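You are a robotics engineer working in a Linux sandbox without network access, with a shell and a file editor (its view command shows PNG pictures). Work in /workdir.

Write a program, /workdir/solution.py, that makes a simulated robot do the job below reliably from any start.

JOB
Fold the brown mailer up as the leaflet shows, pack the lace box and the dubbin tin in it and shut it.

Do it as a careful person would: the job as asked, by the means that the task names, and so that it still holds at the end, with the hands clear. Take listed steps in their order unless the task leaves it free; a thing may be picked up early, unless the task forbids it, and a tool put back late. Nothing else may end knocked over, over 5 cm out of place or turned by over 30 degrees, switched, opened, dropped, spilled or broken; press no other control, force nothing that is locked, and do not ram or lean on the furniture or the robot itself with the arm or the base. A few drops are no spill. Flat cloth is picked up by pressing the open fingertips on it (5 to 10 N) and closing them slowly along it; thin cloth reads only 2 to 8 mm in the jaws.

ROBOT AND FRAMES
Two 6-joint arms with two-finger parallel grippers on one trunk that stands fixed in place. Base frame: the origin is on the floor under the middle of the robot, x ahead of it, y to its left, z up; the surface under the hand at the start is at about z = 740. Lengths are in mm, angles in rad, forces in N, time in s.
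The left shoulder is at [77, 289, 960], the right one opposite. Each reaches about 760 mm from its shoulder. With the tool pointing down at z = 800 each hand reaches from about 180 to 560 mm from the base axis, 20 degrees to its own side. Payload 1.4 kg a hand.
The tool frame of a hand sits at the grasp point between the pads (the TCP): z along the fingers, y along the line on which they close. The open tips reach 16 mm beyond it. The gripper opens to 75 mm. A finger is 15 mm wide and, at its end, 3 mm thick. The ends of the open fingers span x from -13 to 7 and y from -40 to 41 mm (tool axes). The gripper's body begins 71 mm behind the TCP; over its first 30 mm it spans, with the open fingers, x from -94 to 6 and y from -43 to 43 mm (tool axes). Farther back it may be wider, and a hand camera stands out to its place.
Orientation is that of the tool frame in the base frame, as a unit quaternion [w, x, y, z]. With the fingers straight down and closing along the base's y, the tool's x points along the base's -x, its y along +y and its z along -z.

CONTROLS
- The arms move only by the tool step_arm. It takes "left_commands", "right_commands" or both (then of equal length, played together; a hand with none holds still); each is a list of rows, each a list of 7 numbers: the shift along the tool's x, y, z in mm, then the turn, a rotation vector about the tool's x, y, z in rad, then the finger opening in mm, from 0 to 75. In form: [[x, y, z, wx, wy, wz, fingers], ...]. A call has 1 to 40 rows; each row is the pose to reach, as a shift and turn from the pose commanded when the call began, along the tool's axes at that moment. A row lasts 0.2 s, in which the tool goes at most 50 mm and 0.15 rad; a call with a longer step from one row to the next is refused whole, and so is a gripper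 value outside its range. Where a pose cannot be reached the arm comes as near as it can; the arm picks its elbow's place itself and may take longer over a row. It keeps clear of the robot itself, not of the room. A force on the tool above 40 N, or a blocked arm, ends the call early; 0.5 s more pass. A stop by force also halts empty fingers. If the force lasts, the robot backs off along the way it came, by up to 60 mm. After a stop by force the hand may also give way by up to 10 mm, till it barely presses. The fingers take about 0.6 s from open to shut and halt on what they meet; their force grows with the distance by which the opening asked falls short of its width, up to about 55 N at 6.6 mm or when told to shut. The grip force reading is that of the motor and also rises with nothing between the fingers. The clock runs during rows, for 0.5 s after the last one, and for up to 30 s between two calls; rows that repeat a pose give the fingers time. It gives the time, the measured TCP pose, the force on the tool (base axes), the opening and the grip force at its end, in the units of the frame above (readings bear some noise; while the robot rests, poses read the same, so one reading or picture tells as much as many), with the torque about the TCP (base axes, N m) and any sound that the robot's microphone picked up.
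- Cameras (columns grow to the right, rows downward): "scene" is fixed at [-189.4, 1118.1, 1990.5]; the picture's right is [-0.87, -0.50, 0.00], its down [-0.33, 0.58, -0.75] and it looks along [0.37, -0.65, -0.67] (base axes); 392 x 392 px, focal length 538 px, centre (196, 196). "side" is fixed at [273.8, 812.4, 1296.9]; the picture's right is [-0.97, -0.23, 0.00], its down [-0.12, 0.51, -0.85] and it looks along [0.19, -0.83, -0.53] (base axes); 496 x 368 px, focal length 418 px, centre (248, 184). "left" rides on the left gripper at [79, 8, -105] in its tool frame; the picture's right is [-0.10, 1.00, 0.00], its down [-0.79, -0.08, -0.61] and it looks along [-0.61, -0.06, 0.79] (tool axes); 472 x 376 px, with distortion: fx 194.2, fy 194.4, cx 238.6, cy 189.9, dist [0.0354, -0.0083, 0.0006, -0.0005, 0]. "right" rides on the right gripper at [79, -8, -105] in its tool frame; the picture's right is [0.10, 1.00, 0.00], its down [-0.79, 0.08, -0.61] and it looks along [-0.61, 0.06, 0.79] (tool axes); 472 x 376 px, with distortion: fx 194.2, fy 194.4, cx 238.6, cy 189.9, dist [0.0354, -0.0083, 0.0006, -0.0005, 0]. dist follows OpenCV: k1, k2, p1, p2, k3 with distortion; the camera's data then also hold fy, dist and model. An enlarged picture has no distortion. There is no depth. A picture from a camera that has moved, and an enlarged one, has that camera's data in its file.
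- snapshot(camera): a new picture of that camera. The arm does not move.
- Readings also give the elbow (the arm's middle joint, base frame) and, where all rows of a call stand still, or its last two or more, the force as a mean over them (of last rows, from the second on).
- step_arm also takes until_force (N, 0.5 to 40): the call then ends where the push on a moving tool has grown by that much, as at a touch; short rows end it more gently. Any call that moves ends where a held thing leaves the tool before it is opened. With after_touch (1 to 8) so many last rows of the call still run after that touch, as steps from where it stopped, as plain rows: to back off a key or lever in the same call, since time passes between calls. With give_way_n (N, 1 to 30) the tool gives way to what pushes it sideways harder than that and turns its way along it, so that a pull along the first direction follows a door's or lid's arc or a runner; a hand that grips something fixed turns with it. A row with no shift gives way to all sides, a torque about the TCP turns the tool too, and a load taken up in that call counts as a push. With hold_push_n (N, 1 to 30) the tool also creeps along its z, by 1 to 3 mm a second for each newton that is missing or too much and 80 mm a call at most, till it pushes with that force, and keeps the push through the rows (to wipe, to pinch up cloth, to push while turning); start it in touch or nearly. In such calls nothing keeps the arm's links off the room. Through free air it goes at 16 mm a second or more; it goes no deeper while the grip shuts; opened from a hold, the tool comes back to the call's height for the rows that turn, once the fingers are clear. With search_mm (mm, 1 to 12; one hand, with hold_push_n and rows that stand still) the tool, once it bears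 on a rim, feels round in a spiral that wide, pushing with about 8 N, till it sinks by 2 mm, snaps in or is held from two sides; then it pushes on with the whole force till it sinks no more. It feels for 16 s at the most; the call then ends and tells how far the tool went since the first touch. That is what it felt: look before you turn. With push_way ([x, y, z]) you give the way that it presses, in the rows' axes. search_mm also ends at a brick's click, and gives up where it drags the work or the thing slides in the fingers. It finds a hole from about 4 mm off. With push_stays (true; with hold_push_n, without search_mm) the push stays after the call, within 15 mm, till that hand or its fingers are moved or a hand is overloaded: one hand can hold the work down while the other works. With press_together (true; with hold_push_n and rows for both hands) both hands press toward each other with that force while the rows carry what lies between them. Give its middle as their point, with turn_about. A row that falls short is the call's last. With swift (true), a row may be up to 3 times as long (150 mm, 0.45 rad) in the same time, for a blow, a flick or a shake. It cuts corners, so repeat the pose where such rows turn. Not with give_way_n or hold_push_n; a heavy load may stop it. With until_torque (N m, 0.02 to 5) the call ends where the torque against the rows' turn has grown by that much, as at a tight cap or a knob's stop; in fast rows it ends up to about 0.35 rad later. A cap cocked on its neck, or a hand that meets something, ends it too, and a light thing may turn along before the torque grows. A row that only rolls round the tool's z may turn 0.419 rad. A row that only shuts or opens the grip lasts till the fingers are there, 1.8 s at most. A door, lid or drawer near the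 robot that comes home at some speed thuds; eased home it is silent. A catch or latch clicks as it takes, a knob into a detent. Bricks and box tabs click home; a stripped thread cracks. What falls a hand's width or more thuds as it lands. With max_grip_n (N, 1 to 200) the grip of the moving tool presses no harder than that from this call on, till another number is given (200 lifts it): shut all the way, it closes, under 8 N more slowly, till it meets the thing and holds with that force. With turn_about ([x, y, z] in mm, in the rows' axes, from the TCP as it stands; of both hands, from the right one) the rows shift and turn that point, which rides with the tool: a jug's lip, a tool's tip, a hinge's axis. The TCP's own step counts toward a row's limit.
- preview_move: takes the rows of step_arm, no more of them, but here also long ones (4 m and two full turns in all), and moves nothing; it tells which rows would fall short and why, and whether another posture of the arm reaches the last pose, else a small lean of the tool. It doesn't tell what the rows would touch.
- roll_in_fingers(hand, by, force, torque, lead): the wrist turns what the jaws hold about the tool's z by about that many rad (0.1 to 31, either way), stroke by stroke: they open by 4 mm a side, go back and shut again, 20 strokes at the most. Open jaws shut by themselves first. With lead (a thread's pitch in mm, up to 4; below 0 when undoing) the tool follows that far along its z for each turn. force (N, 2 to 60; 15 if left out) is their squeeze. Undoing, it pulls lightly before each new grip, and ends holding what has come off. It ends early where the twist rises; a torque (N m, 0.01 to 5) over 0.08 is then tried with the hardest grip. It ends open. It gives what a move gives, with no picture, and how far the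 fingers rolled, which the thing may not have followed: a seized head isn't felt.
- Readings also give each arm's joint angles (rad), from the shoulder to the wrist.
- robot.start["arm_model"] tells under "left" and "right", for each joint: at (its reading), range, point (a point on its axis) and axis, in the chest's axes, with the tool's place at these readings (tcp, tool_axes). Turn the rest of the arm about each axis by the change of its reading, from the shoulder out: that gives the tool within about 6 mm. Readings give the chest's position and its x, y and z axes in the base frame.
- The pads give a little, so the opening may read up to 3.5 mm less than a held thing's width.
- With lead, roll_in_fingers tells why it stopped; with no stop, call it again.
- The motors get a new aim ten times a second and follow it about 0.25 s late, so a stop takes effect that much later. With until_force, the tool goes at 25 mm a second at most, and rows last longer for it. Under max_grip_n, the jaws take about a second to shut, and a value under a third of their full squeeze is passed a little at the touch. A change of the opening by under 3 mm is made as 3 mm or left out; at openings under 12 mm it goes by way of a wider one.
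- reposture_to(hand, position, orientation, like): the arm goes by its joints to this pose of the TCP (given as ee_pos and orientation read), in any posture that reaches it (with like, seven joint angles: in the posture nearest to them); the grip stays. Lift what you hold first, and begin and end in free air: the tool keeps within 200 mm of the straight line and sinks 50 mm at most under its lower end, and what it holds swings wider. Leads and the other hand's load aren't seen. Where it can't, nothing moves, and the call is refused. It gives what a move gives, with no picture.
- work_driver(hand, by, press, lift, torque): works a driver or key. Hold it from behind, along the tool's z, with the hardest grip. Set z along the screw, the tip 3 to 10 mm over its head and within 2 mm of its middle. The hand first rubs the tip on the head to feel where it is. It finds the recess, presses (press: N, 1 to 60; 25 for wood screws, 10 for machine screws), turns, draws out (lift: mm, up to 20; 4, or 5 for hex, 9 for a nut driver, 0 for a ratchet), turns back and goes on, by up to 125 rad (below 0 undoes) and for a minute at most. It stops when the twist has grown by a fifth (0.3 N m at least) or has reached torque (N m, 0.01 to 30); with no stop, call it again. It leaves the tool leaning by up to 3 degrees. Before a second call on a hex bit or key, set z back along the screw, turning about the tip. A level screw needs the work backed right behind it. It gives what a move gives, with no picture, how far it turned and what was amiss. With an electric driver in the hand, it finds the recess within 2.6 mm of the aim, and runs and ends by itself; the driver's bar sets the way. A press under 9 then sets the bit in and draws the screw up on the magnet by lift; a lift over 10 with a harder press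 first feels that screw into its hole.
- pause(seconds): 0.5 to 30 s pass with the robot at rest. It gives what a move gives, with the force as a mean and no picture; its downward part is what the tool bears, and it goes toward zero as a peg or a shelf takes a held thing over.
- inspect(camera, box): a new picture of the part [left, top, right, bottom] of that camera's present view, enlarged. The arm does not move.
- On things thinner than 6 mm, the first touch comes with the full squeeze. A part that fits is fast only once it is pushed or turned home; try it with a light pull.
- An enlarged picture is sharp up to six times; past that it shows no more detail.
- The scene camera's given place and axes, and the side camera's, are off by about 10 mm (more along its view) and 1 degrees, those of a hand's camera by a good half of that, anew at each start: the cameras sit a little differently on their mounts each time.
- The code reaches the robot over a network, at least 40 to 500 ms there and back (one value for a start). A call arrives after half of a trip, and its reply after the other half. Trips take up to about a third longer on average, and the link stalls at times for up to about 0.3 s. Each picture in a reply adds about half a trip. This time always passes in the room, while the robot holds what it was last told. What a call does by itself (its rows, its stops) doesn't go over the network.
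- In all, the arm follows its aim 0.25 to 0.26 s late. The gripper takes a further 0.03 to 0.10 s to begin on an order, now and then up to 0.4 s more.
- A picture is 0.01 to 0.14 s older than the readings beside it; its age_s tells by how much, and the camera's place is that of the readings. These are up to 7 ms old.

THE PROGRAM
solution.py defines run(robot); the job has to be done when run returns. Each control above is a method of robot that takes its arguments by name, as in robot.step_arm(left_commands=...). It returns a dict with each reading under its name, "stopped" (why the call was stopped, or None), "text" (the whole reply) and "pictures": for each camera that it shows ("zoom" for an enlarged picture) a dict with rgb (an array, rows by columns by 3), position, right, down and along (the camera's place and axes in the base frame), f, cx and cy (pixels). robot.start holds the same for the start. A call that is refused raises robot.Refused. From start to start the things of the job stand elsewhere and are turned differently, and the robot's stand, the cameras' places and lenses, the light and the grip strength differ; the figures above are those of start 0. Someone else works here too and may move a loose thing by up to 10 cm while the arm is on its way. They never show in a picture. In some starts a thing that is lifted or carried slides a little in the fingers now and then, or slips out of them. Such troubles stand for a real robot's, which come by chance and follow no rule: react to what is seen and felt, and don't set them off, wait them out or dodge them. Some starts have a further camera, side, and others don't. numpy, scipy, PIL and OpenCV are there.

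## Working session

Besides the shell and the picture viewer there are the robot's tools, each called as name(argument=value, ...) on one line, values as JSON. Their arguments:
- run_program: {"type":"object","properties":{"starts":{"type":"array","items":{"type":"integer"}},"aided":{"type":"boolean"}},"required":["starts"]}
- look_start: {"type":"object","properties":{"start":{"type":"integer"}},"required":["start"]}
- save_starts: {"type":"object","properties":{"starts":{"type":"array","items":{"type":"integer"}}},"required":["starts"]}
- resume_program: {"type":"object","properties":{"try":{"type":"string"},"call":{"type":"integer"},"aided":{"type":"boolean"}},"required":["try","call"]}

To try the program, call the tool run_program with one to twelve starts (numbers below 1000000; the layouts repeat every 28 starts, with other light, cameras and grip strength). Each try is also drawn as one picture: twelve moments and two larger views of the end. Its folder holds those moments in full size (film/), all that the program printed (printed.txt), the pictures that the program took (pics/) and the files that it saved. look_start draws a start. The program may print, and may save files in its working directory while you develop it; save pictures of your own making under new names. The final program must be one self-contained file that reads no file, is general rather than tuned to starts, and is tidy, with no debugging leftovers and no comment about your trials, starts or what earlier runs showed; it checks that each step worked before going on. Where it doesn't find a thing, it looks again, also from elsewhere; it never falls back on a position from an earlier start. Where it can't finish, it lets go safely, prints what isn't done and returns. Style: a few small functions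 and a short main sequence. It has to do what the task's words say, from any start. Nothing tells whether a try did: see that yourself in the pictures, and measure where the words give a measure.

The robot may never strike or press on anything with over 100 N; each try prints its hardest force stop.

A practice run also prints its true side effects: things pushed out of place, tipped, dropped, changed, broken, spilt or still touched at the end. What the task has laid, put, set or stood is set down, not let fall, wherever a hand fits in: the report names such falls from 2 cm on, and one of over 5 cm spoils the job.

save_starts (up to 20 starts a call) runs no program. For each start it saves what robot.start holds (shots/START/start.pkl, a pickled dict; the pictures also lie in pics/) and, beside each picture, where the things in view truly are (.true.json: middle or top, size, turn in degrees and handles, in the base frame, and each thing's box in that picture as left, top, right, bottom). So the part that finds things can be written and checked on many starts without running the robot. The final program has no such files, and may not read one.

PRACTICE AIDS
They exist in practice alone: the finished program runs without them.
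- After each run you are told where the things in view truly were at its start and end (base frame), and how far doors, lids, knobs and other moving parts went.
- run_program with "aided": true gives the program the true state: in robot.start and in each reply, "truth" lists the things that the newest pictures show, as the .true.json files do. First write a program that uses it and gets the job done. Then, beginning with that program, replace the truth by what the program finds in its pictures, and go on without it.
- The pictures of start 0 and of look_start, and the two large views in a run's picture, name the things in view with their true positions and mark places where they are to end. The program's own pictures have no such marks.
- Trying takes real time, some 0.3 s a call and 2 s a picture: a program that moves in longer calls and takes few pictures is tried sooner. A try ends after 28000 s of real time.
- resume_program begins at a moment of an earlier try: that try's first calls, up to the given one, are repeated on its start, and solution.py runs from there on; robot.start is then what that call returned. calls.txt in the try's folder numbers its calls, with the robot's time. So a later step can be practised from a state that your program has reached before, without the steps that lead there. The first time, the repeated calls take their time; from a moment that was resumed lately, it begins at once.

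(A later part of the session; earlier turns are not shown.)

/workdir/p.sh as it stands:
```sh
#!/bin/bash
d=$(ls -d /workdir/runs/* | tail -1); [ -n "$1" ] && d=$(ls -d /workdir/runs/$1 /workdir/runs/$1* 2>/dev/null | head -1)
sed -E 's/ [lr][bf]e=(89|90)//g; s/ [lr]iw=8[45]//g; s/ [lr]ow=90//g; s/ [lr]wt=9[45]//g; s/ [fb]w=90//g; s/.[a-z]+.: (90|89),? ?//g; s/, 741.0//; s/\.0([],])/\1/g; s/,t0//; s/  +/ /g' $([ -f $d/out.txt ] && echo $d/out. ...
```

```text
off #624 [-18.2 -58.8 144. ] F [ 1.  -0.7  1.5] g70 M[387.0, -8.0, 741.0],-92.0,t0 bw=91 fw=89 l=91 lbe=90 lfe=90 liw=85 llw=89 low=90 lwt=94 rlw=94 r
  survey [372.    2.8] -90.2 [('lid', 89), ('tuck', 86)] 0.04 #628 M[387.0, -8.0, 741.0],-92.0,t0 lbe=90 lfe=90 liw=85 llw=89 low=90 lwt=94 rbe=90 rfe
END 628 1156 lac[390.0, -31.0, 751.0],88.0,t0 inM[22.9  3.8  8. ] dub[390.0, 44.0, 752.0],27.0,t0 inM[-52.1   1.2   9. ]

start 129: the program ran to its end; ended at 1244 s after 659 calls; force stops 0; side effects: none; picture: runs/083_start129/film.png
truly, at the start (base frame, mm): brown mailer middle [472.0, -20.0, 741.0], turned -54.0 degrees; lace box middle [424.0, -321.0, 748.0], turned -128.0 degrees; brown mailer inside top [476.0, -18.0, 743.0], turned -54.0 degrees; dubbin tin middle [582.0, 330.0, 749.0], turned 136.0 degrees; brown mailer left front ear middle [329.0, 25.0, 741.0], turned to -0.0 degrees (shut 90.0, open 0.0); brown mailer front wall middle [399.0, -73.0, 741.0], turned to 0.0 degrees (shut 90.0, open 0.0); brown mailer left outer wall middle [396.0, 85.0, 741.0], turned to -0.0 degrees (shut 90.0, open 0.0); brown mailer right front ear middle [471.0, -171.0, 741.0], turned to -0.0 degrees (shut 90.0, open 0.0); brown mailer left wall top middle [376.0, 113.0, 741.0], turned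 to 0.0 degrees (shut 90.0, open 0.0); brown mailer left inner wall middle [355.0, 141.0, 741.0], turned to 0.0 degrees (shut 90.0, open 0.0); brown mailer right outer wall middle [549.0, -126.0, 741.0], turned to -0.0 degrees (shut 90.0, open 0.0); brown mailer left back ear middle [473.0, 130.0, 741.0], turned to 0.0 degrees (shut 90.0, open 0.0); brown mailer back wall middle [546.0, 33.0, 741.0], turned to -0.0 degrees (shut 90.0, open 0.0); brown mailer right wall top middle [569.0, -154.0, 741.0], turned to 0.0 degrees (shut 90.0, open 0.0); brown mailer right inner wall middle [589.0, -182.0, 741.0], turned to 0.0 degrees (shut 90.0, open 0.0); brown mailer right back ear middle [616.0, -66.0, 741.0], turned to 0.0 degrees (shut 90.0, open 0.0)
truly, at the end (base frame, mm): brown mailer middle [379.0, -15.0, 741.0], turned -90.0 degrees; lace box middle [383.0, -38.0, 751.0], turned -91.0 degrees; brown mailer inside top [383.0, -15.0, 743.0], turned -90.0 degrees; dubbin tin middle [382.0, 36.0, 752.0], turned 105.0 degrees; brown mailer right wall top middle [379.0, -110.0, 804.0], turned to 94.5 degrees (shut 90.0, open 0.0); brown mailer left wall top middle [379.0, 80.0, 804.0], turned to 94.1 degrees (shut 90.0, open 0.0); brown mailer right outer wall middle [379.0, -114.0, 773.0], turned to 89.6 degrees (shut 90.0, open 0.0); brown mailer right front ear middle [346.0, -110.0, 772.0], turned to 89.5 degrees (shut 90.0, open 0.0); brown mailer left front ear middle [346.0, 80.0, 772.0], turned to 89.5 degrees (shut 90.0, open 0.0); brown mailer left outer wall middle [379.0, 83.0, 773.0], turned to 89.6 degrees (shut 90.0, open 0.0); brown mailer right lid wing middle [380.0, -102.0, 779.0], turned to 90.0 degrees (shut 90.0, open 0.0); brown mailer right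 inner wall middle [379.0, -107.0, 773.0], turned to 84.9 degrees (shut 90.0, open 0.0); brown mailer left lid wing middle [380.0, 72.0, 779.0], turned to 89.0 degrees (shut 90.0, open 0.0); brown mailer left inner wall middle [379.0, 76.0, 773.0], turned to 85.3 degrees (shut 90.0, open 0.0); brown mailer right back ear middle [411.0, -110.0, 771.0], turned to 89.5 degrees (shut 90.0, open 0.0); brown mailer left back ear middle [412.0, 80.0, 771.0], turned to 89.5 degrees (shut 90.0, open 0.0)
truly, parts that move: brown mailer left front ear turns from 90 (shut) to 0 (open) degrees: -0 at the start, -73 to 151.4 on the way, 89.5 at the end; brown mailer front wall turns from 90 (shut) to 0 (open) degrees: 0 at the start, 0 to 159.4 on the way, 89.2 at the end; brown mailer left outer wall turns from 90 (shut) to 0 (open) degrees: -0 at the start, -0 to 90.4 on the way, 89.6 at the end; brown mailer right front ear turns from 90 (shut) to 0 (open) degrees: -0 at the start, -73 to 154.2 on the way, 89.5 at the end; brown mailer left wall top turns from 90 (shut) to 0 (open) degrees: 0 at the start, -1.4 to 99 on the way, 94.1 at the end; brown mailer left inner wall turns from 90 (shut) to 0 (open) degrees: 0 at the start, -0.1 to 110.1 on the way, 85.3 at the end; brown mailer right outer wall turns from 90 (shut) to 0 (open) degrees: -0 at the start, -0 to 90.4 on the way, 89.6 at the end; brown mailer left back ear turns from 90 (shut) to 0 (open) degrees: 0 at the start, -65.3 to 148.4 on the way, 89.5 at the end
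off #655 [-17.7 -59.4 145.7] F [-0.6  0.3  1.1] g70 M[379.0, -15.0, 741.0],-90.0,t0 bw=91 fw=89 l=91 lbe=90 lfe=90 liw=85 llw=89 low=90 lwt=94 rfe=90 
  survey [372.   -6.9] -89.1 [('lid', 95), ('tuck', 82)] 0.05 #659 M[379.0, -15.0, 741.0],-90.0,t0 lbe=90 lfe=90 liw=85 llw=89 low=90 lwt=94 rbe=90 rf
END 659 1243 lac[383.0, -38.0, 751.0],-91.0,t0 inM[23.  4.  8.] dub[382.0, 36.0, 752.0],105.0,t0 inM[-51.   3.   9.]

start 157: the program ran to its end; ended at 1183 s after 664 calls; force stops 0; side effects: none; picture: runs/083_start157/film.png
truly, at the start (base frame, mm): brown mailer middle [472.0, -21.0, 741.0], turned -54.0 degrees; lace box middle [424.0, -321.0, 748.0], turned -128.0 degrees; brown mailer inside top [476.0, -18.0, 743.0], turned -54.0 degrees; dubbin tin middle [582.0, 330.0, 749.0], turned 136.0 degrees; brown mailer front wall middle [399.0, -74.0, 741.0], turned to 0.0 degrees (shut 90.0, open 0.0); brown mailer left front ear middle [329.0, 25.0, 741.0], turned to -0.0 degrees (shut 90.0, open 0.0); brown mailer right front ear middle [471.0, -171.0, 741.0], turned to -0.0 degrees (shut 90.0, open 0.0); brown mailer left outer wall middle [396.0, 85.0, 741.0], turned to -0.0 degrees (shut 90.0, open 0.0); brown mailer right outer wall middle [549.0, -126.0, 741.0], turned to -0.0 degrees (shut 90.0, open 0.0); brown mailer left wall top middle [376.0, 113.0, 741.0], turned to 0.0 degrees (shut 90.0, open 0.0); brown mailer right wall top middle [569.0, -154.0, 741.0], turned to 0.0 degrees (shut 90.0, open 0.0); brown mailer left inner wall middle [355.0, 141.0, 741.0], turned to 0.0 degrees (shut 90.0, open 0.0); brown mailer back wall middle [546.0, 33.0, 741.0], turned to -0.0 degrees (shut 90.0, open 0.0); brown mailer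 right inner wall middle [589.0, -182.0, 741.0], turned to 0.0 degrees (shut 90.0, open 0.0); brown mailer left back ear middle [473.0, 130.0, 741.0], turned to 0.0 degrees (shut 90.0, open 0.0); brown mailer right back ear middle [616.0, -66.0, 741.0], turned to 0.0 degrees (shut 90.0, open 0.0)
truly, at the end (base frame, mm): brown mailer middle [382.0, -8.0, 741.0], turned -90.0 degrees; lace box middle [377.0, -37.0, 751.0], turned -91.0 degrees; brown mailer inside top [386.0, -8.0, 743.0], turned -90.0 degrees; dubbin tin middle [384.0, 41.0, 752.0], turned 110.0 degrees; brown mailer left wall top middle [382.0, 87.0, 804.0], turned to 94.3 degrees (shut 90.0, open 0.0); brown mailer right wall top middle [381.0, -103.0, 804.0], turned to 94.3 degrees (shut 90.0, open 0.0); brown mailer left outer wall middle [382.0, 90.0, 773.0], turned to 89.6 degrees (shut 90.0, open 0.0); brown mailer left front ear middle [349.0, 87.0, 772.0], turned to 89.5 degrees (shut 90.0, open 0.0); brown mailer right outer wall middle [381.0, -107.0, 773.0], turned to 89.6 degrees (shut 90.0, open 0.0); brown mailer right front ear middle [348.0, -103.0, 772.0], turned to 89.5 degrees (shut 90.0, open 0.0); brown mailer left lid wing middle [383.0, 79.0, 779.0], turned to 89.6 degrees (shut 90.0, open 0.0); brown mailer left inner wall middle [382.0, 83.0, 773.0], turned to 85.1 degrees (shut 90.0, open 0.0); brown mailer right inner wall middle [381.0, -100.0, 773.0], turned to 85.0 degrees (shut 90.0, open 0.0); brown mailer right lid wing middle [381.0, -94.0, 779.0], turned to 93.7 degrees (shut 90.0, open 0.0); brown mailer left back ear middle [414.0, 87.0, 771.0], turned to 89.5 degrees (shut 90.0, open 0.0); brown mailer right back ear middle [413.0, -104.0, 771.0], turned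 to 89.5 degrees (shut 90.0, open 0.0)
truly, parts that move: brown mailer front wall turns from 90 (shut) to 0 (open) degrees: 0 at the start, 0 to 158.6 on the way, 89.2 at the end; brown mailer left front ear turns from 90 (shut) to 0 (open) degrees: -0 at the start, -70.4 to 151.8 on the way, 89.5 at the end; brown mailer right front ear turns from 90 (shut) to 0 (open) degrees: -0 at the start, -70.4 to 153.1 on the way, 89.5 at the end; brown mailer left outer wall turns from 90 (shut) to 0 (open) degrees: -0 at the start, -0 to 90.4 on the way, 89.6 at the end; brown mailer right outer wall turns from 90 (shut) to 0 (open) degrees: -0 at the start, -0 to 90.4 on the way, 89.6 at the end; brown mailer left wall top turns from 90 (shut) to 0 (open) degrees: 0 at the start, -0.8 to 99.4 on the way, 94.3 at the end; brown mailer right wall top turns from 90 (shut) to 0 (open) degrees: 0 at the start, -0.5 to 99.4 on the way, 94.3 at the end; brown mailer left inner wall turns from 90 (shut) to 0 (open) degrees: 0 at the start, -0.2 to 110.5 on the way, 85.1 at the end
off #660 [-18.1 -59.4 145.5] F [-0.3 -0.6  0.9] g70 M[382.0, -8.0, 741.0],-90.0,t0 bw=91 fw=89 l=91 lbe=90 lfe=90 liw=85 llw=90 low=90 lwt=94 rlw=94 r
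  survey [374.   -0.5] -89.6 [('lid', 88), ('tuck', 87)] 0.04 #664 M[382.0, -8.0, 741.0],-90.0,t0 lbe=90 lfe=90 liw=85 llw=90 low=90 lwt=94 rbe=90 rfe
END 664 1182 lac[377.0, -37.0, 751.0],-91.0,t0 inM[29. -5.  8.] dub[384.0, 41.0, 752.0],110.0,t0 inM[-49.   2.   9.]
```

```bash
cd /workdir && ./p.sh 083_start112 | tail -80
```

```text
== make_room 0 0 cpu 0
 blank 0.75 [416. -52.] -96.00000000000001
 bearings 8 8 [411.8 -40.2] -97.23019843072231 [0.9 0.7 0.5 1.4 1.3 0.9 0.7 0.6 0.7 0.6 0.6 0.5 0.7 0.4 0.5 0.9]
Traceback (most recent call last):
 File "solution.py", line 1651, in run
 File "solution.py", line 1699, in main
 File "solution.py", line 1468, in make_room
 File "solution.py", line 1393, in clear_away
 File "solution.py", line 1369, in pick
 File "solution.py", line 22, in tries
<run_path>.Failed: the lace box could not be picked up
```

```bash
cd /workdir && cat src/i_pack.py
```

```text
# ---------------------------------------------------------------- packing

SEARCH = [((360, -60, 200), 0, 15, 0), ((280, -50, 210), 0, 0, -50), ((440, -50, 250), 0, 15, 50), ((150, -70, 220), 0, 0, 0), ((360, -50, 210), 0, 0, 0)]


def find_item(bench, item):
    """Looks for the item from one place after another."""
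    h = item['hand']
    for view in SEARCH:
        bench.travel({h: on_table([400, 0, -90]) @ hand(h, *view)}, {h: 75})
        c = bench.look(h)
        X = see_item(c, bench.eye(c), item)
        if X is not None:
            return X
    raise Failed(f'the {item["name"]} is not to be seen')


def grasp_pose(bench, item, X):
    """The easiest grasp of the item, if there is one. In and beside the folded mailer the camera is on the outside."""
    def ease(T):
        return min(arm.ease(T), arm.ease(above(T, 60)), .4) - .03 * abs(arm.solve(T)[0][5])

    arm, out = bench.arms[item['hand']], abs(apply(inv(bench.M), X[:3, 3])[0])
    grasps = [X @ pose((0, 0, 4), rz(turn) @ DOWN) for turn in item['turns']]
    if bench.angles and out < 190:
        return max(grasps, key=lambda T: T[1, 0] * arm.s) @ pose(R=ry(-35 * (out > 90)))
    T = max(grasps, key=ease)
    return T if ease(T) > .06 else None


def draw_in(bench, item, X):
    """Slides an item that lies too near or too far for a grasp."""
    def at(p, up, force=(0, 0, 0)):
        x, y = p - (60, 300 * SIDE[h])
        tip = np.interp(np.hypot(x, y), (170, 330, 480, 620), (-18, 0, 18, 42))
        return bench.arms[h].pressing(on_table([*p, np.degrees(np.arctan2(y, x)) - 90]) @ hand(h, (0, 0, 14 + up), 0, tip, 20), np.array(force))

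    h, start = item['hand'], X[:2, 3]
    drag(bench, h, at, start, start + 140 * (item['waits'] - start) / norm(item['waits'] - start), 6)


def holds(bench, item):
    return 12 < bench.gap(item['hand']) < item['width'] + 7


def take(bench, item, T, gap):
    """Comes down over the item and closes on it; tells whether it is held."""
    h = item['hand']
    if bench.lead(h, [(above(T, up), gap) for up in (25, 0)], 2):
        bench.move({}, {h: 0}, rest=7, max_grip_n=item['squeeze'])
        return holds(bench, item)


def let_go(bench, item, height):
    h = item['hand']
    bench.move({}, {h: item['width'] + 14}, rest=3, max_grip_n=200)
    T = bench.arms[h].target()
    bench.move({h: [above(T, 10), above(T, TABLE + height - T[2, 3])]}, step=20)


def pick(bench, item, X):
    """Takes the item off the table, looking again from just above it."""
    h = item['hand']
    for _ in tries(8, f'the {item["name"]} could not be picked up'):
        T = grasp_pose(bench, item, X)
        if T is None:
            draw_in(bench, item, X)
            X = find_item(bench, item)
            continue
        bench.travel({h: above(T, 70)}, {h: 75})
        X = see_item(*bench.views((h,))[0], item)
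        note(bench, f'pick {T[:2, 3]} {None if X is None else (X[:2, 3], round(heading(X)))} ' + things(bench))  #dev
        X = find_item(bench, item) if X is None else X
        T = grasp_pose(bench, item, X)
        if T is not None and norm((T - bench.at(h))[:2, 3]) < 22 and abs(heading(inv(T) @ bench.at(h))) < 35:
            if take(bench, item, T, 75):
                return bench.move({h: above(bench.arms[h].target(), 13)}, step=7)
            let_go(bench, item, 75)


def clear_away(bench, item):
    """Sets the item down to one side, unless it is there already; gives its pose there."""
    h = item['hand']
    for _ in tries(5, f'the {item["name"]} could not be moved out of the way'):
        X = find_item(bench, item)
        if abs(X[1, 3]) > 420:
            return X
        pick(bench, item, X)
        R = bench.arms[h].target()[:3, :3]
        T = pose((*item['waits'], TABLE + 4), rz(45 * SIDE[h]) @ R if R[2, 2] > -.9 else DOWN)
        if not bench.move({h: above(T, 13)}, step=20) and holds(bench, item):
            bench.move({h: above(T, -1)}, step=5, rest=1)
        let_go(bench, item, 65)


def over_box(bench, item, x, z):
    """A place on the item's way into the mailer; it passes in front of the lid's wing."""
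    return bench.spot(item['hand'], (x, np.interp(z, (35, 85), (item['y'], -19)), z), (0, 0, 90))


def carry_over(bench, item):
    """Carries the held item over the side wall; gives how far off the middle of the pads it sits, or None if it is lost."""
    h = item['hand']
    if bench.move({h: [over_box(bench, item, 260, 13), over_box(bench, item, 215, 85)]}, step=20, rest=1) or not holds(bench, item):
        return None
    X = see_item(*bench.views((h,))[0], item, bench.at(h)[2, 3] - 4, .3)
    seat = 0 if X is None else np.clip(apply(inv(bench.at(h)), X[:3, 3])[0], -30, 30)
    log(bench, f'seat {seat} {X is None} ' + things(bench), h)  #dev
    if bench.move({h: over_box(bench, item, item['way'][0] - seat, 85)}, rest=1) or not holds(bench, item):
        return None
    bench.measure((h,))
    bench.lead(h, [(over_box(bench, item, item['way'][0] - seat, z), 0) for z in (70, 32)], 2, 8)
    return seat


def set_in(bench, item, seat):
    """Lowers the held item to the mailer's floor, at its place there."""
    h = item['hand']
    bench.lead(h, [(over_box(bench, item, x - seat, 11), 0) for x in item['way']], 1.5, 8)
    bench.move({h: above(bench.arms[h].target(), -8)}, step=4, rest=1)


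def look_inside(bench, item):
    """The item's pose in the mailer's frame, if it lies in the mailer."""
    h = item['hand']
    bench.move({h: [bench.spot(h, (15, -22, 172), (12, 10, 90)), bench.spot(h, (15, -8, 172), (12, 10))]}, {h: 75})
    X = see_item(*bench.measure((h,))[0], item, TABLE + CARD, .3)
    log(bench, f'inside {None if X is None else (apply(inv(bench.M), X[:3, 3]), round(heading(inv(bench.M) @ X)))} ' + things(bench))  #dev
    bench.move({h: bench.spot(h, (200, -30, 172), (12, 10))})
    return inv(bench.M) @ X if X is not None and (abs(apply(inv(bench.M), X[:3, 3])[:2]) < [88, 55]).all() else None


def pack(bench, item):
    """Sets the item in the mailer; one that ends where the wings or the tuck must come down is set anew."""
    h, inside = item['hand'], None
    for _ in tries(6, f'the {item["name"]} is not at its place in the mailer'):
        if inside is None:
            pick(bench, item, clear_away(bench, item))
            seat = carry_over(bench, item)
        else:
            T = grasp_pose(bench, item, bench.M @ inside)
            bench.move({h: [bench.spot(h, (x, -25, 150), (12, 10, 90)) for x in (200, 40)] + [above(T, 120), above(T, 70)]}, {h: item['width'] + 14})
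            seat = 0 if take(bench, item, T, item['width'] + 14) else None
        if seat is not None:
            set_in(bench, item, seat)
        let_go(bench, item, 148)
        inside = look_inside(bench, item)
        bench.survey()
        square_up(bench)
        if inside is not None:
            corners, (low, high) = apply(inside, item['corners'])[:, :2], item['room']
            if (corners > low).all() and (corners < high).all():
                return
```

```bash
cd /workdir && cat p.sh; ls; ls tries | tail -20; ls tries/083_start112; cat tries/083_start112/calls.txt | cut -c1-200 | head -90
```

```text
#!/bin/bash
d=$(ls -d /workdir/runs/* | tail -1); [ -n "$1" ] && d=$(ls -d /workdir/runs/$1 /workdir/runs/$1* 2>/dev/null | head -1)
sed -E 's/ [lr][bf]e=(89|90)//g; s/ [lr]iw=8[45]//g; s/ [lr]ow=90//g; s/ [lr]wt=9[45]//g; s/ [fb]w=90//g; s/.[a-z]+.: (90|89),? ?//g; s/, 741.0//; s/\.0([],])/\1/g; s/,t0//; s/  +/ /g' $([ -f $d/out.txt ] && echo $d/out.txt || echo $d/printed.txt) | cut -c1-200
__pycache__
b.sh
cache
cal2.pkl
cal41.pkl
clear.py
dev
drift.py
dry.py
ends.py
entry.py
fin.sh
geo.py
hist.py
jumps.py
kit.py
last.py
lg.py
mont.py
old
ov.py
p.sh
path.py
pics
press.py
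runs
shots
shots.py
sides.py
solution.py
src
start0
surveys.py
t.py
t1.py
t2.py
t3.py
t4.py
t5.py
t6.py
t7.py
t8.py
t9.py
tucks.py
v
wing.pyls: cannot access 'tries': No such file or directory
ls: cannot access 'tries/083_start112': No such file or directory
cat: tries/083_start112/calls.txt: No such file or directory
```

```bash
cd /workdir && cat src/f_bench.py
```

```text
# ---------------------------------------------------------------- working on the mailer

class Bench(Rig):
    """The arms and the mailer. Places are measured from the middle of the mailer's floor, along those of its axes
    that point most nearly to the moving hand's own side (x) and away from the robot (y)."""

    def __init__(self, robot):
        super().__init__(robot)
        self.M, self.angles, self.series, self.seen = on_table([400, 50, 0]), {}, [], []
        self.near = self.far = None

    @property
    def frame(self):
        return self.M @ pose(R=rz(-90 - 90 * round(heading(self.M) / 90)))

    @property
    def lid_hand(self):
        """The hand on whose side the lid lies."""
        return 'left' if abs(heading(self.M)) < 90 else 'right'

    def spot(self, h, p, tilt, force=(0, 0, 0), pad=0.):
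        """The pose that puts the fingertips, or the pad this far outward of their middle, at p, pressing with this force."""
        point = np.array([0, pad * SIDE[h], 0])
        T = self.frame @ hand(h, p, *tilt) @ pose(-point)
        return self.arms[h].pressing(T, self.frame[:3, :3] @ (np.array(force) * [-SIDE[h], 1, 1]), point)

    def where(self, h, pad=0.):
        return apply(inv(self.frame) @ self.at(h), (0, pad * SIDE[h], 0)) * [-SIDE[h], 1, 1]

    def push(self, h):
        """The force with which the hand pushes."""
        return self.force(h) @ self.frame[:3, :3] * [SIDE[h], -1, -1]

    def travel(self, poses, gaps=None):
        """Swings the hands through free air."""
        self.move({h: self.arms[h].swing(self.arms[h].target(), T) for h, T in poses.items()}, gaps, step=45, turn=.14)
        for h in poses:
            if self.arms[h].adrift and max(map(norm, map(self.force, SIDE))) < 10:
                self.resettle(h)

    def rise(self, heights):
        self.move({h: above(self.at(h), up) for h, up in heights.items()}, step=20)

    def hold(self, h, p, tilt, newtons, height=50, brace=0):
        """Comes down on the card and pins it to the table."""
        p = np.array([*p, 0.][:3])
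        self.travel({h: self.spot(h, p + [0, 0, height], tilt)}, {h: 0})
        self.move({h: self.spot(h, p + [0, 0, 12], tilt)}, step=20)
        for n in np.arange(0, newtons + 10, 3.):
            self.move({h: self.spot(h, p + [0, 0, 3], tilt, (-brace * n / newtons, 0, -n))}, step=4)
            if -self.push(h)[2] > newtons - 2:
                break
        if -self.push(h)[2] < newtons / 3:
            raise Failed('the mailer could not be pinned to the table')

    def lead(self, h, stages, near=3., most=12):
        """Leads the hand through stages (pose, gap), making up for the lag of the soft arm, unless it meets a firm stop."""
        lag = np.zeros(3)
        for T, gap in stages:
            for _ in range(3):
                self.move({h: pose(lag) @ T}, {h: gap}, step=8, turn=.08)
                miss = (T - self.at(h))[:3, 3]
                if norm(self.push(h)) > most:
                    return False
                if norm(miss) < near:
                    break
                lag = np.clip(lag + .7 * miss, -14, 14)
            log(self, f'lead lag{lag}', h)  #dev
        return True

    def views(self, cameras):
        return [(c, self.eye(c)) for c in map(self.look, cameras)]

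    def measure(self, hands, doubt=None, near=600):
        """Updates the mailer's place and the doubted crease angles from the hands' cameras; gives the views."""
        views = self.views(hands)
        self.M, self.angles = fit_mailer(views, self.M, self.angles, doubt or {}, near)
        return views

    def survey(self, doubt=None, out=200):
        """Takes both hands to the sides and measures the mailer from there, anew if it has shifted."""
        for _ in tries(4, 'the mailer is not to be seen in the shape that it should have by now'):
            self.travel({h: self.spot(h, (out, -30, 130), (15,)) for h in SIDE})
            self.seen, before = self.views(SIDE), self.M
            self.M, self.angles = fit_mailer(self.seen, relocate(self.seen, self.M, self.angles), self.angles, doubt or {})
            log(self, f'  survey {self.M[:2, 3]} {heading(self.M):.1f} {[(k, round(self.angles[k])) for k in doubt or {}]} {likeness(self.seen, self.M, self.angles)[1]:.2f}')  #dev
            if norm((self.M - before)[:2, 3]) < 30 and likeness(self.seen, self.M, self.angles)[1] < .25:
                return

    def match(self, angles):
        """How well the last survey agrees with these crease angles."""
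        return likeness(self.seen, self.M, {**self.angles, **dict(angles)})[0]

    def shows(self, name, *rivals):
        """Whether the last survey shows this panel at its supposed angle rather than at any of the rival ones."""
        scores = [self.match({name: angle}) for angle in (self.angles[name], *rivals)]
        print('   shows', name, np.array(scores[1:]) - scores[0])  #dev
        return scores[0] + 100 > max(scores)


def drag(bench, h, at, start, goal, newtons, height=45):
    """Slides a thing under one fingertip; at(place, height, force) gives the fingertip's poses."""
    line = np.linspace(start, goal, int(norm(goal - start) / 10) + 2)
    force = np.array([*(goal - start) / norm(goal - start) * .4, -1]) * newtons
    bench.travel({h: at(start, height)}, {h: 0})
    bench.move({h: [at(start, up) for up in (20, 6)] + [at(start, 0, force * [0, 0, k]) for k in (.1, .5, 1)] + [at(p, 0, force) for p in line] +
                [at(goal, 0, force * k) for k in (1, .6, .2)] + [at(goal, up) for up in (15, height)]}, step=40)


def pin(bench, h, p, up=0., force=(0, 0, 0)):
    """The leaning fingertip over the place p of the table, turned so that the hand stays in reach."""
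    swing = SIDE[h] * np.clip((p[0] - 380) * .3, -45, 30)
    return bench.arms[h].pressing(on_table([*p[:2], swing - 90]) @ hand(h, (0, 0, up), 40), np.array(force))


def slide(bench, shift):
    start = apply(bench.M, (0, 20, 0))[:2]
    h = 'left' if start[1] + shift[1] / 2 > 0 else 'right'
    bench.travel({h: pin(bench, h, start, 45), OTHER[h]: aside(OTHER[h])})
    drag(bench, h, partial(pin, bench, h), start, start + shift, 10)
    bench.M = pose((*shift, 0)) @ bench.M


def best_stroke(M, turn, near, far):
    """The hand and the arc along which it can turn the blank the farthest by pushing one of its edges."""
    best = (0, 0)
    for p, n in zip(*rim(OUTLINE, 8)):
        lever, start = np.sign(turn) * np.cross(n, p)[2], p + 12 * n
        if lever > 90 and cv2.pointPolygonTest(OUTLINE.astype(np.float32), tuple(start[:2]), True) < -11:
            arc = np.array([rz(a) @ M[:3, :3] @ start for a in np.linspace(0, turn + np.sign(turn) * 750 / lever, int(abs(turn) / 3) + 4)])
            x, y, _ = (arc + M[:3, 3]).T
            for h, s in SIDE.items():
                fine = (x > max(190, near + 12)) & (x < min(563, far - 60)) & (np.hypot(x - 60, y - 300 * s) < 560)
                count = np.cumprod(fine & (s * arc[:, 1] > np.interp(abs(arc[:, 0]), (60, 130, 190), (100, 70, 30)))).sum()
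                if (count, lever) > best[:2]:
                    best = count, lever, h, arc[:count] + M[:3, 3]
    return best[2:]


def swivel(bench, turn):
    """Turns the flat blank about one fingertip, which pins its middle, by pushing an edge with the other."""
    h, arc = best_stroke(bench.M, turn, bench.near, bench.far)
    o, middle = OTHER[h], bench.M[:3, 3]

    def at(p, up, force=(0, 0, 0)):
        T = on_table([*p[:2], -90]) @ hand(h, (0, 0, up), 8, np.interp(p[0], (190, 260, 400, 550), (-28, -10, 0, 30)), 35)
        return bench.arms[h].pressing(T, np.array(force))

    pull = np.gradient(arc, axis=0)
    pull = 3 * pull / norm(pull, axis=1)[:, None] - [0, 0, 3]
    pushes = [at(arc[0], up) for up in (25, 10, 2, -3)] + [at(p, -3, f) for p, f in zip(arc[[0, *range(len(arc))]], [(0, 0, -3), *pull])]
    pins = [pin(bench, o, middle, up) for up in (20, 6)] + [pin(bench, o, middle, 0, (0, 0, -n)) for n in np.minimum(7, 1 + 3 * np.arange(len(pushes) - 2))]
    bench.travel({h: at(arc[0], 50), o: pin(bench, o, middle, 40)}, {h: 0, o: 0})
    bench.move({h: pushes + [at(arc[-1], up) for up in (-3, -3, 10, 50)], o: pins + [pins[-1]] + [pin(bench, o, middle, up) for up in (0, 15, 50)]}, step=45)


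def lookout(bench, h, out=150):
    """A pose beside the mailer from which the hand's camera sees it."""
    x, y = np.clip(bench.M[:2, 3], [340, -60], [420, 120])
    return on_table([x, y, -90]) @ hand(h, (out, -30, 130), 15)


def find_blank(bench):
    """Finds the flat blank with the hands' cameras; failing that, from farther off and with the scene camera too."""
    for out, cameras in ((150, SIDE), (280, [*SIDE, 'scene'])):
        bench.travel({h: lookout(bench, h, out) for h in SIDE})
        views = bench.views(cameras)
        M, share = search_blank(views)
        print(f'   blank {share:.2f}', M[:2, 3], heading(M))  #dev
        if share > .45:
            bench.M = fit_mailer(views[:2], M, {}, {})[0] if bench.series else M
            return
    raise Failed('the flat mailer is not to be seen')


VIEWS = [((110, -40, 130), 0, 0, 0), ((60, 10, 90), 35, 0, 0), ((30, -30, 90), 45, 0, 70), ((60, -20, 110), 10, 25, 100),
         ((40, -60, 100), 0, 35, 40), ((90, 0, 80), 20, -15, 20), ((110, 20, 90), 20, 0, -50), ((20, 0, 70), 25, -5, 40)]


def aside(h):
    return pose((320, SIDE[h] * 380, 920), DOWN)


def sight_blank(bench, h):
    """Views of the flat blank from several sides."""
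    arm, views = bench.arms[h], []
    middle = on_table([*np.clip(bench.M[:2, 3], [370, -60], [430, 110]), -90])
    for T in (middle @ hand(h, *view) for view in VIEWS):
        if arm.solve(T)[1] > .08:
            bench.move({h: arm.swing(arm.target(), T)}, step=40, rest=2)
            c = bench.look(h)
            E = bench.eye(c)
            M = search_blank([(c, E)], heading(bench.M) + np.arange(-8, 9, 4))[0]
            fit = (M is not None and fit_outline(c, inv(E) @ M)) or fit_outline(c, inv(E) @ bench.M)
            views += [(c, *fit)] if fit else []
    bench.travel({h: aside(h)})
    return views


def take_bearings(bench):
    """Calibrates the arms and their cameras on the flat blank, and sees how much room the table has."""
    for _ in tries(3, 'the cameras could not be calibrated on the flat mailer'):
        bench.travel({h: aside(h) for h in SIDE}, {h: 75 for h in SIDE})
        left, right = sight_blank(bench, 'left'), sight_blank(bench, 'right')
        if min(len(left), len(right)) >= 3:
            M, misses = calibrate(bench, bench.series + [left + right])
            print('   bearings', len(left), len(right), M[:2, 3], heading(M), misses)  #dev
            if np.mean(misses < 2.5) > .75:
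                bench.series.append([view for view, miss in zip(left + right, misses) if miss < 2.5])
                bench.M = M if misses.max() < 2.5 else calibrate(bench, bench.series)[0]
                bench.near, bench.far = free_stretch([(c, bench.eye(c)) for views in bench.series for c, _, _ in views])
                return
        find_blank(bench)


def lay_out(bench):
    """Brings the flat blank between the hands with its lid to one side, keeping it off the leaflet."""
    s = SIDE[bench.lid_hand]
    for _ in tries(16, 'the flat mailer would not slide into place'):
        turn = wrap(90 - 90 * s - heading(bench.M))
        extent = max((OUTLINE @ rz(heading(bench.M) + a)[0, :2]).max() for a in np.linspace(0, turn, 20))
        shift = [np.clip(bench.far - 18 - extent, 280 if abs(turn) > 20 else 332, 370), -40 * s] - bench.M[:2, 3]
        log(bench, f'lay {shift} {turn:.0f} far {bench.far} near {bench.near}')  #dev
        if norm(shift) > (14 if abs(turn) < 5 else 40) or shift[0] < -15:
            slide(bench, shift)
        elif abs(turn) >= 5:
            swivel(bench, turn)
        else:
            return
        find_blank(bench)


def polar(hinge, r, angle, under=0., y=0.):
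    """The point of a flap that is r from its hinge (x, z) and so far under it, and the way in which the flap rises."""
    s, c = np.sin(np.radians(angle)), np.cos(np.radians(angle))
    return np.array([hinge[0] + r * c + under * s, y, hinge[1] + r * s - under * c]), np.array([-s, 0, c])


def prise(bench, h, hinge, edge, y, lean, push, fade):
    """The pad of the outer finger pushes a flap's edge toward its hinge and carries it up, till it slips off.
    The push lessens on the way, to nothing at the angle fade."""
    def at(p, force=(0, 0, 0)):
        return bench.spot(h, p, (lean,), force, 37.5)

    def arc(angle):
        p, up = polar((hinge, low), edge - hinge, angle, y=y)
        return at(p, up * min(4, angle / 4) + np.array([-up[2], 0, up[0]]) * push * (1 - angle / fade))

    bench.travel({h: at((edge + 9, y, 45))}, {h: 75})
    bench.move({h: [at((edge + 9, y, z)) for z in (20, 8, 3, -1, -3)]})
    for z in (-6, -8, -10, -12):
        bench.move({h: at((edge + 9, y, z))}, step=2, rest=1)
        if bench.push(h)[2] < -3:
            break
    low = bench.where(h, 37.5)[2]
    bench.move({h: [at((edge, y, low), (-4, 0, -3)), at((edge, y, low), (-push, 0, -3))]}, step=5)
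    log(bench, f'  low {z} {low:.1f}', h, 37.5)  #dev
    for first in (0, 18, 36):
        bench.move({h: [arc(first + angle) for angle in (6, 12, 18)]}, step=3.5)
        p = bench.where(h, 37.5)
        print('   arc', first + 18, p, bench.push(h))  #dev
        if np.hypot(p[0] - hinge, p[2] - low) < edge - hinge - 12:
            break
    bench.move({h: [at(p + [2, 0, 0]), at((edge + 12, y, p[2] + 5)), at((edge + 20, y, 70))]}, step=15)


def raise_flap(bench, h, name, hinge, edge, y, fade=150):
    """Creases a flap that lies flat, until the fingertips fit under it."""
    for k in tries(10, f'the {name} flap would not come off the table'):
        bench.travel({h: bench.spot(h, (edge - 25, -10, 85), (40, 20))}, {h: 0})
        bench.angles[name] = 8 * (k > 0)
        bench.measure((h,), {name: 11} if k else {}, 260)
        if bench.angles[name] > (10.5 if k == 1 else 8):
            return
        prise(bench, h, hinge, edge, y, *((8, 24, fade) if k % 2 == 0 else (30, 14, 150)))
```

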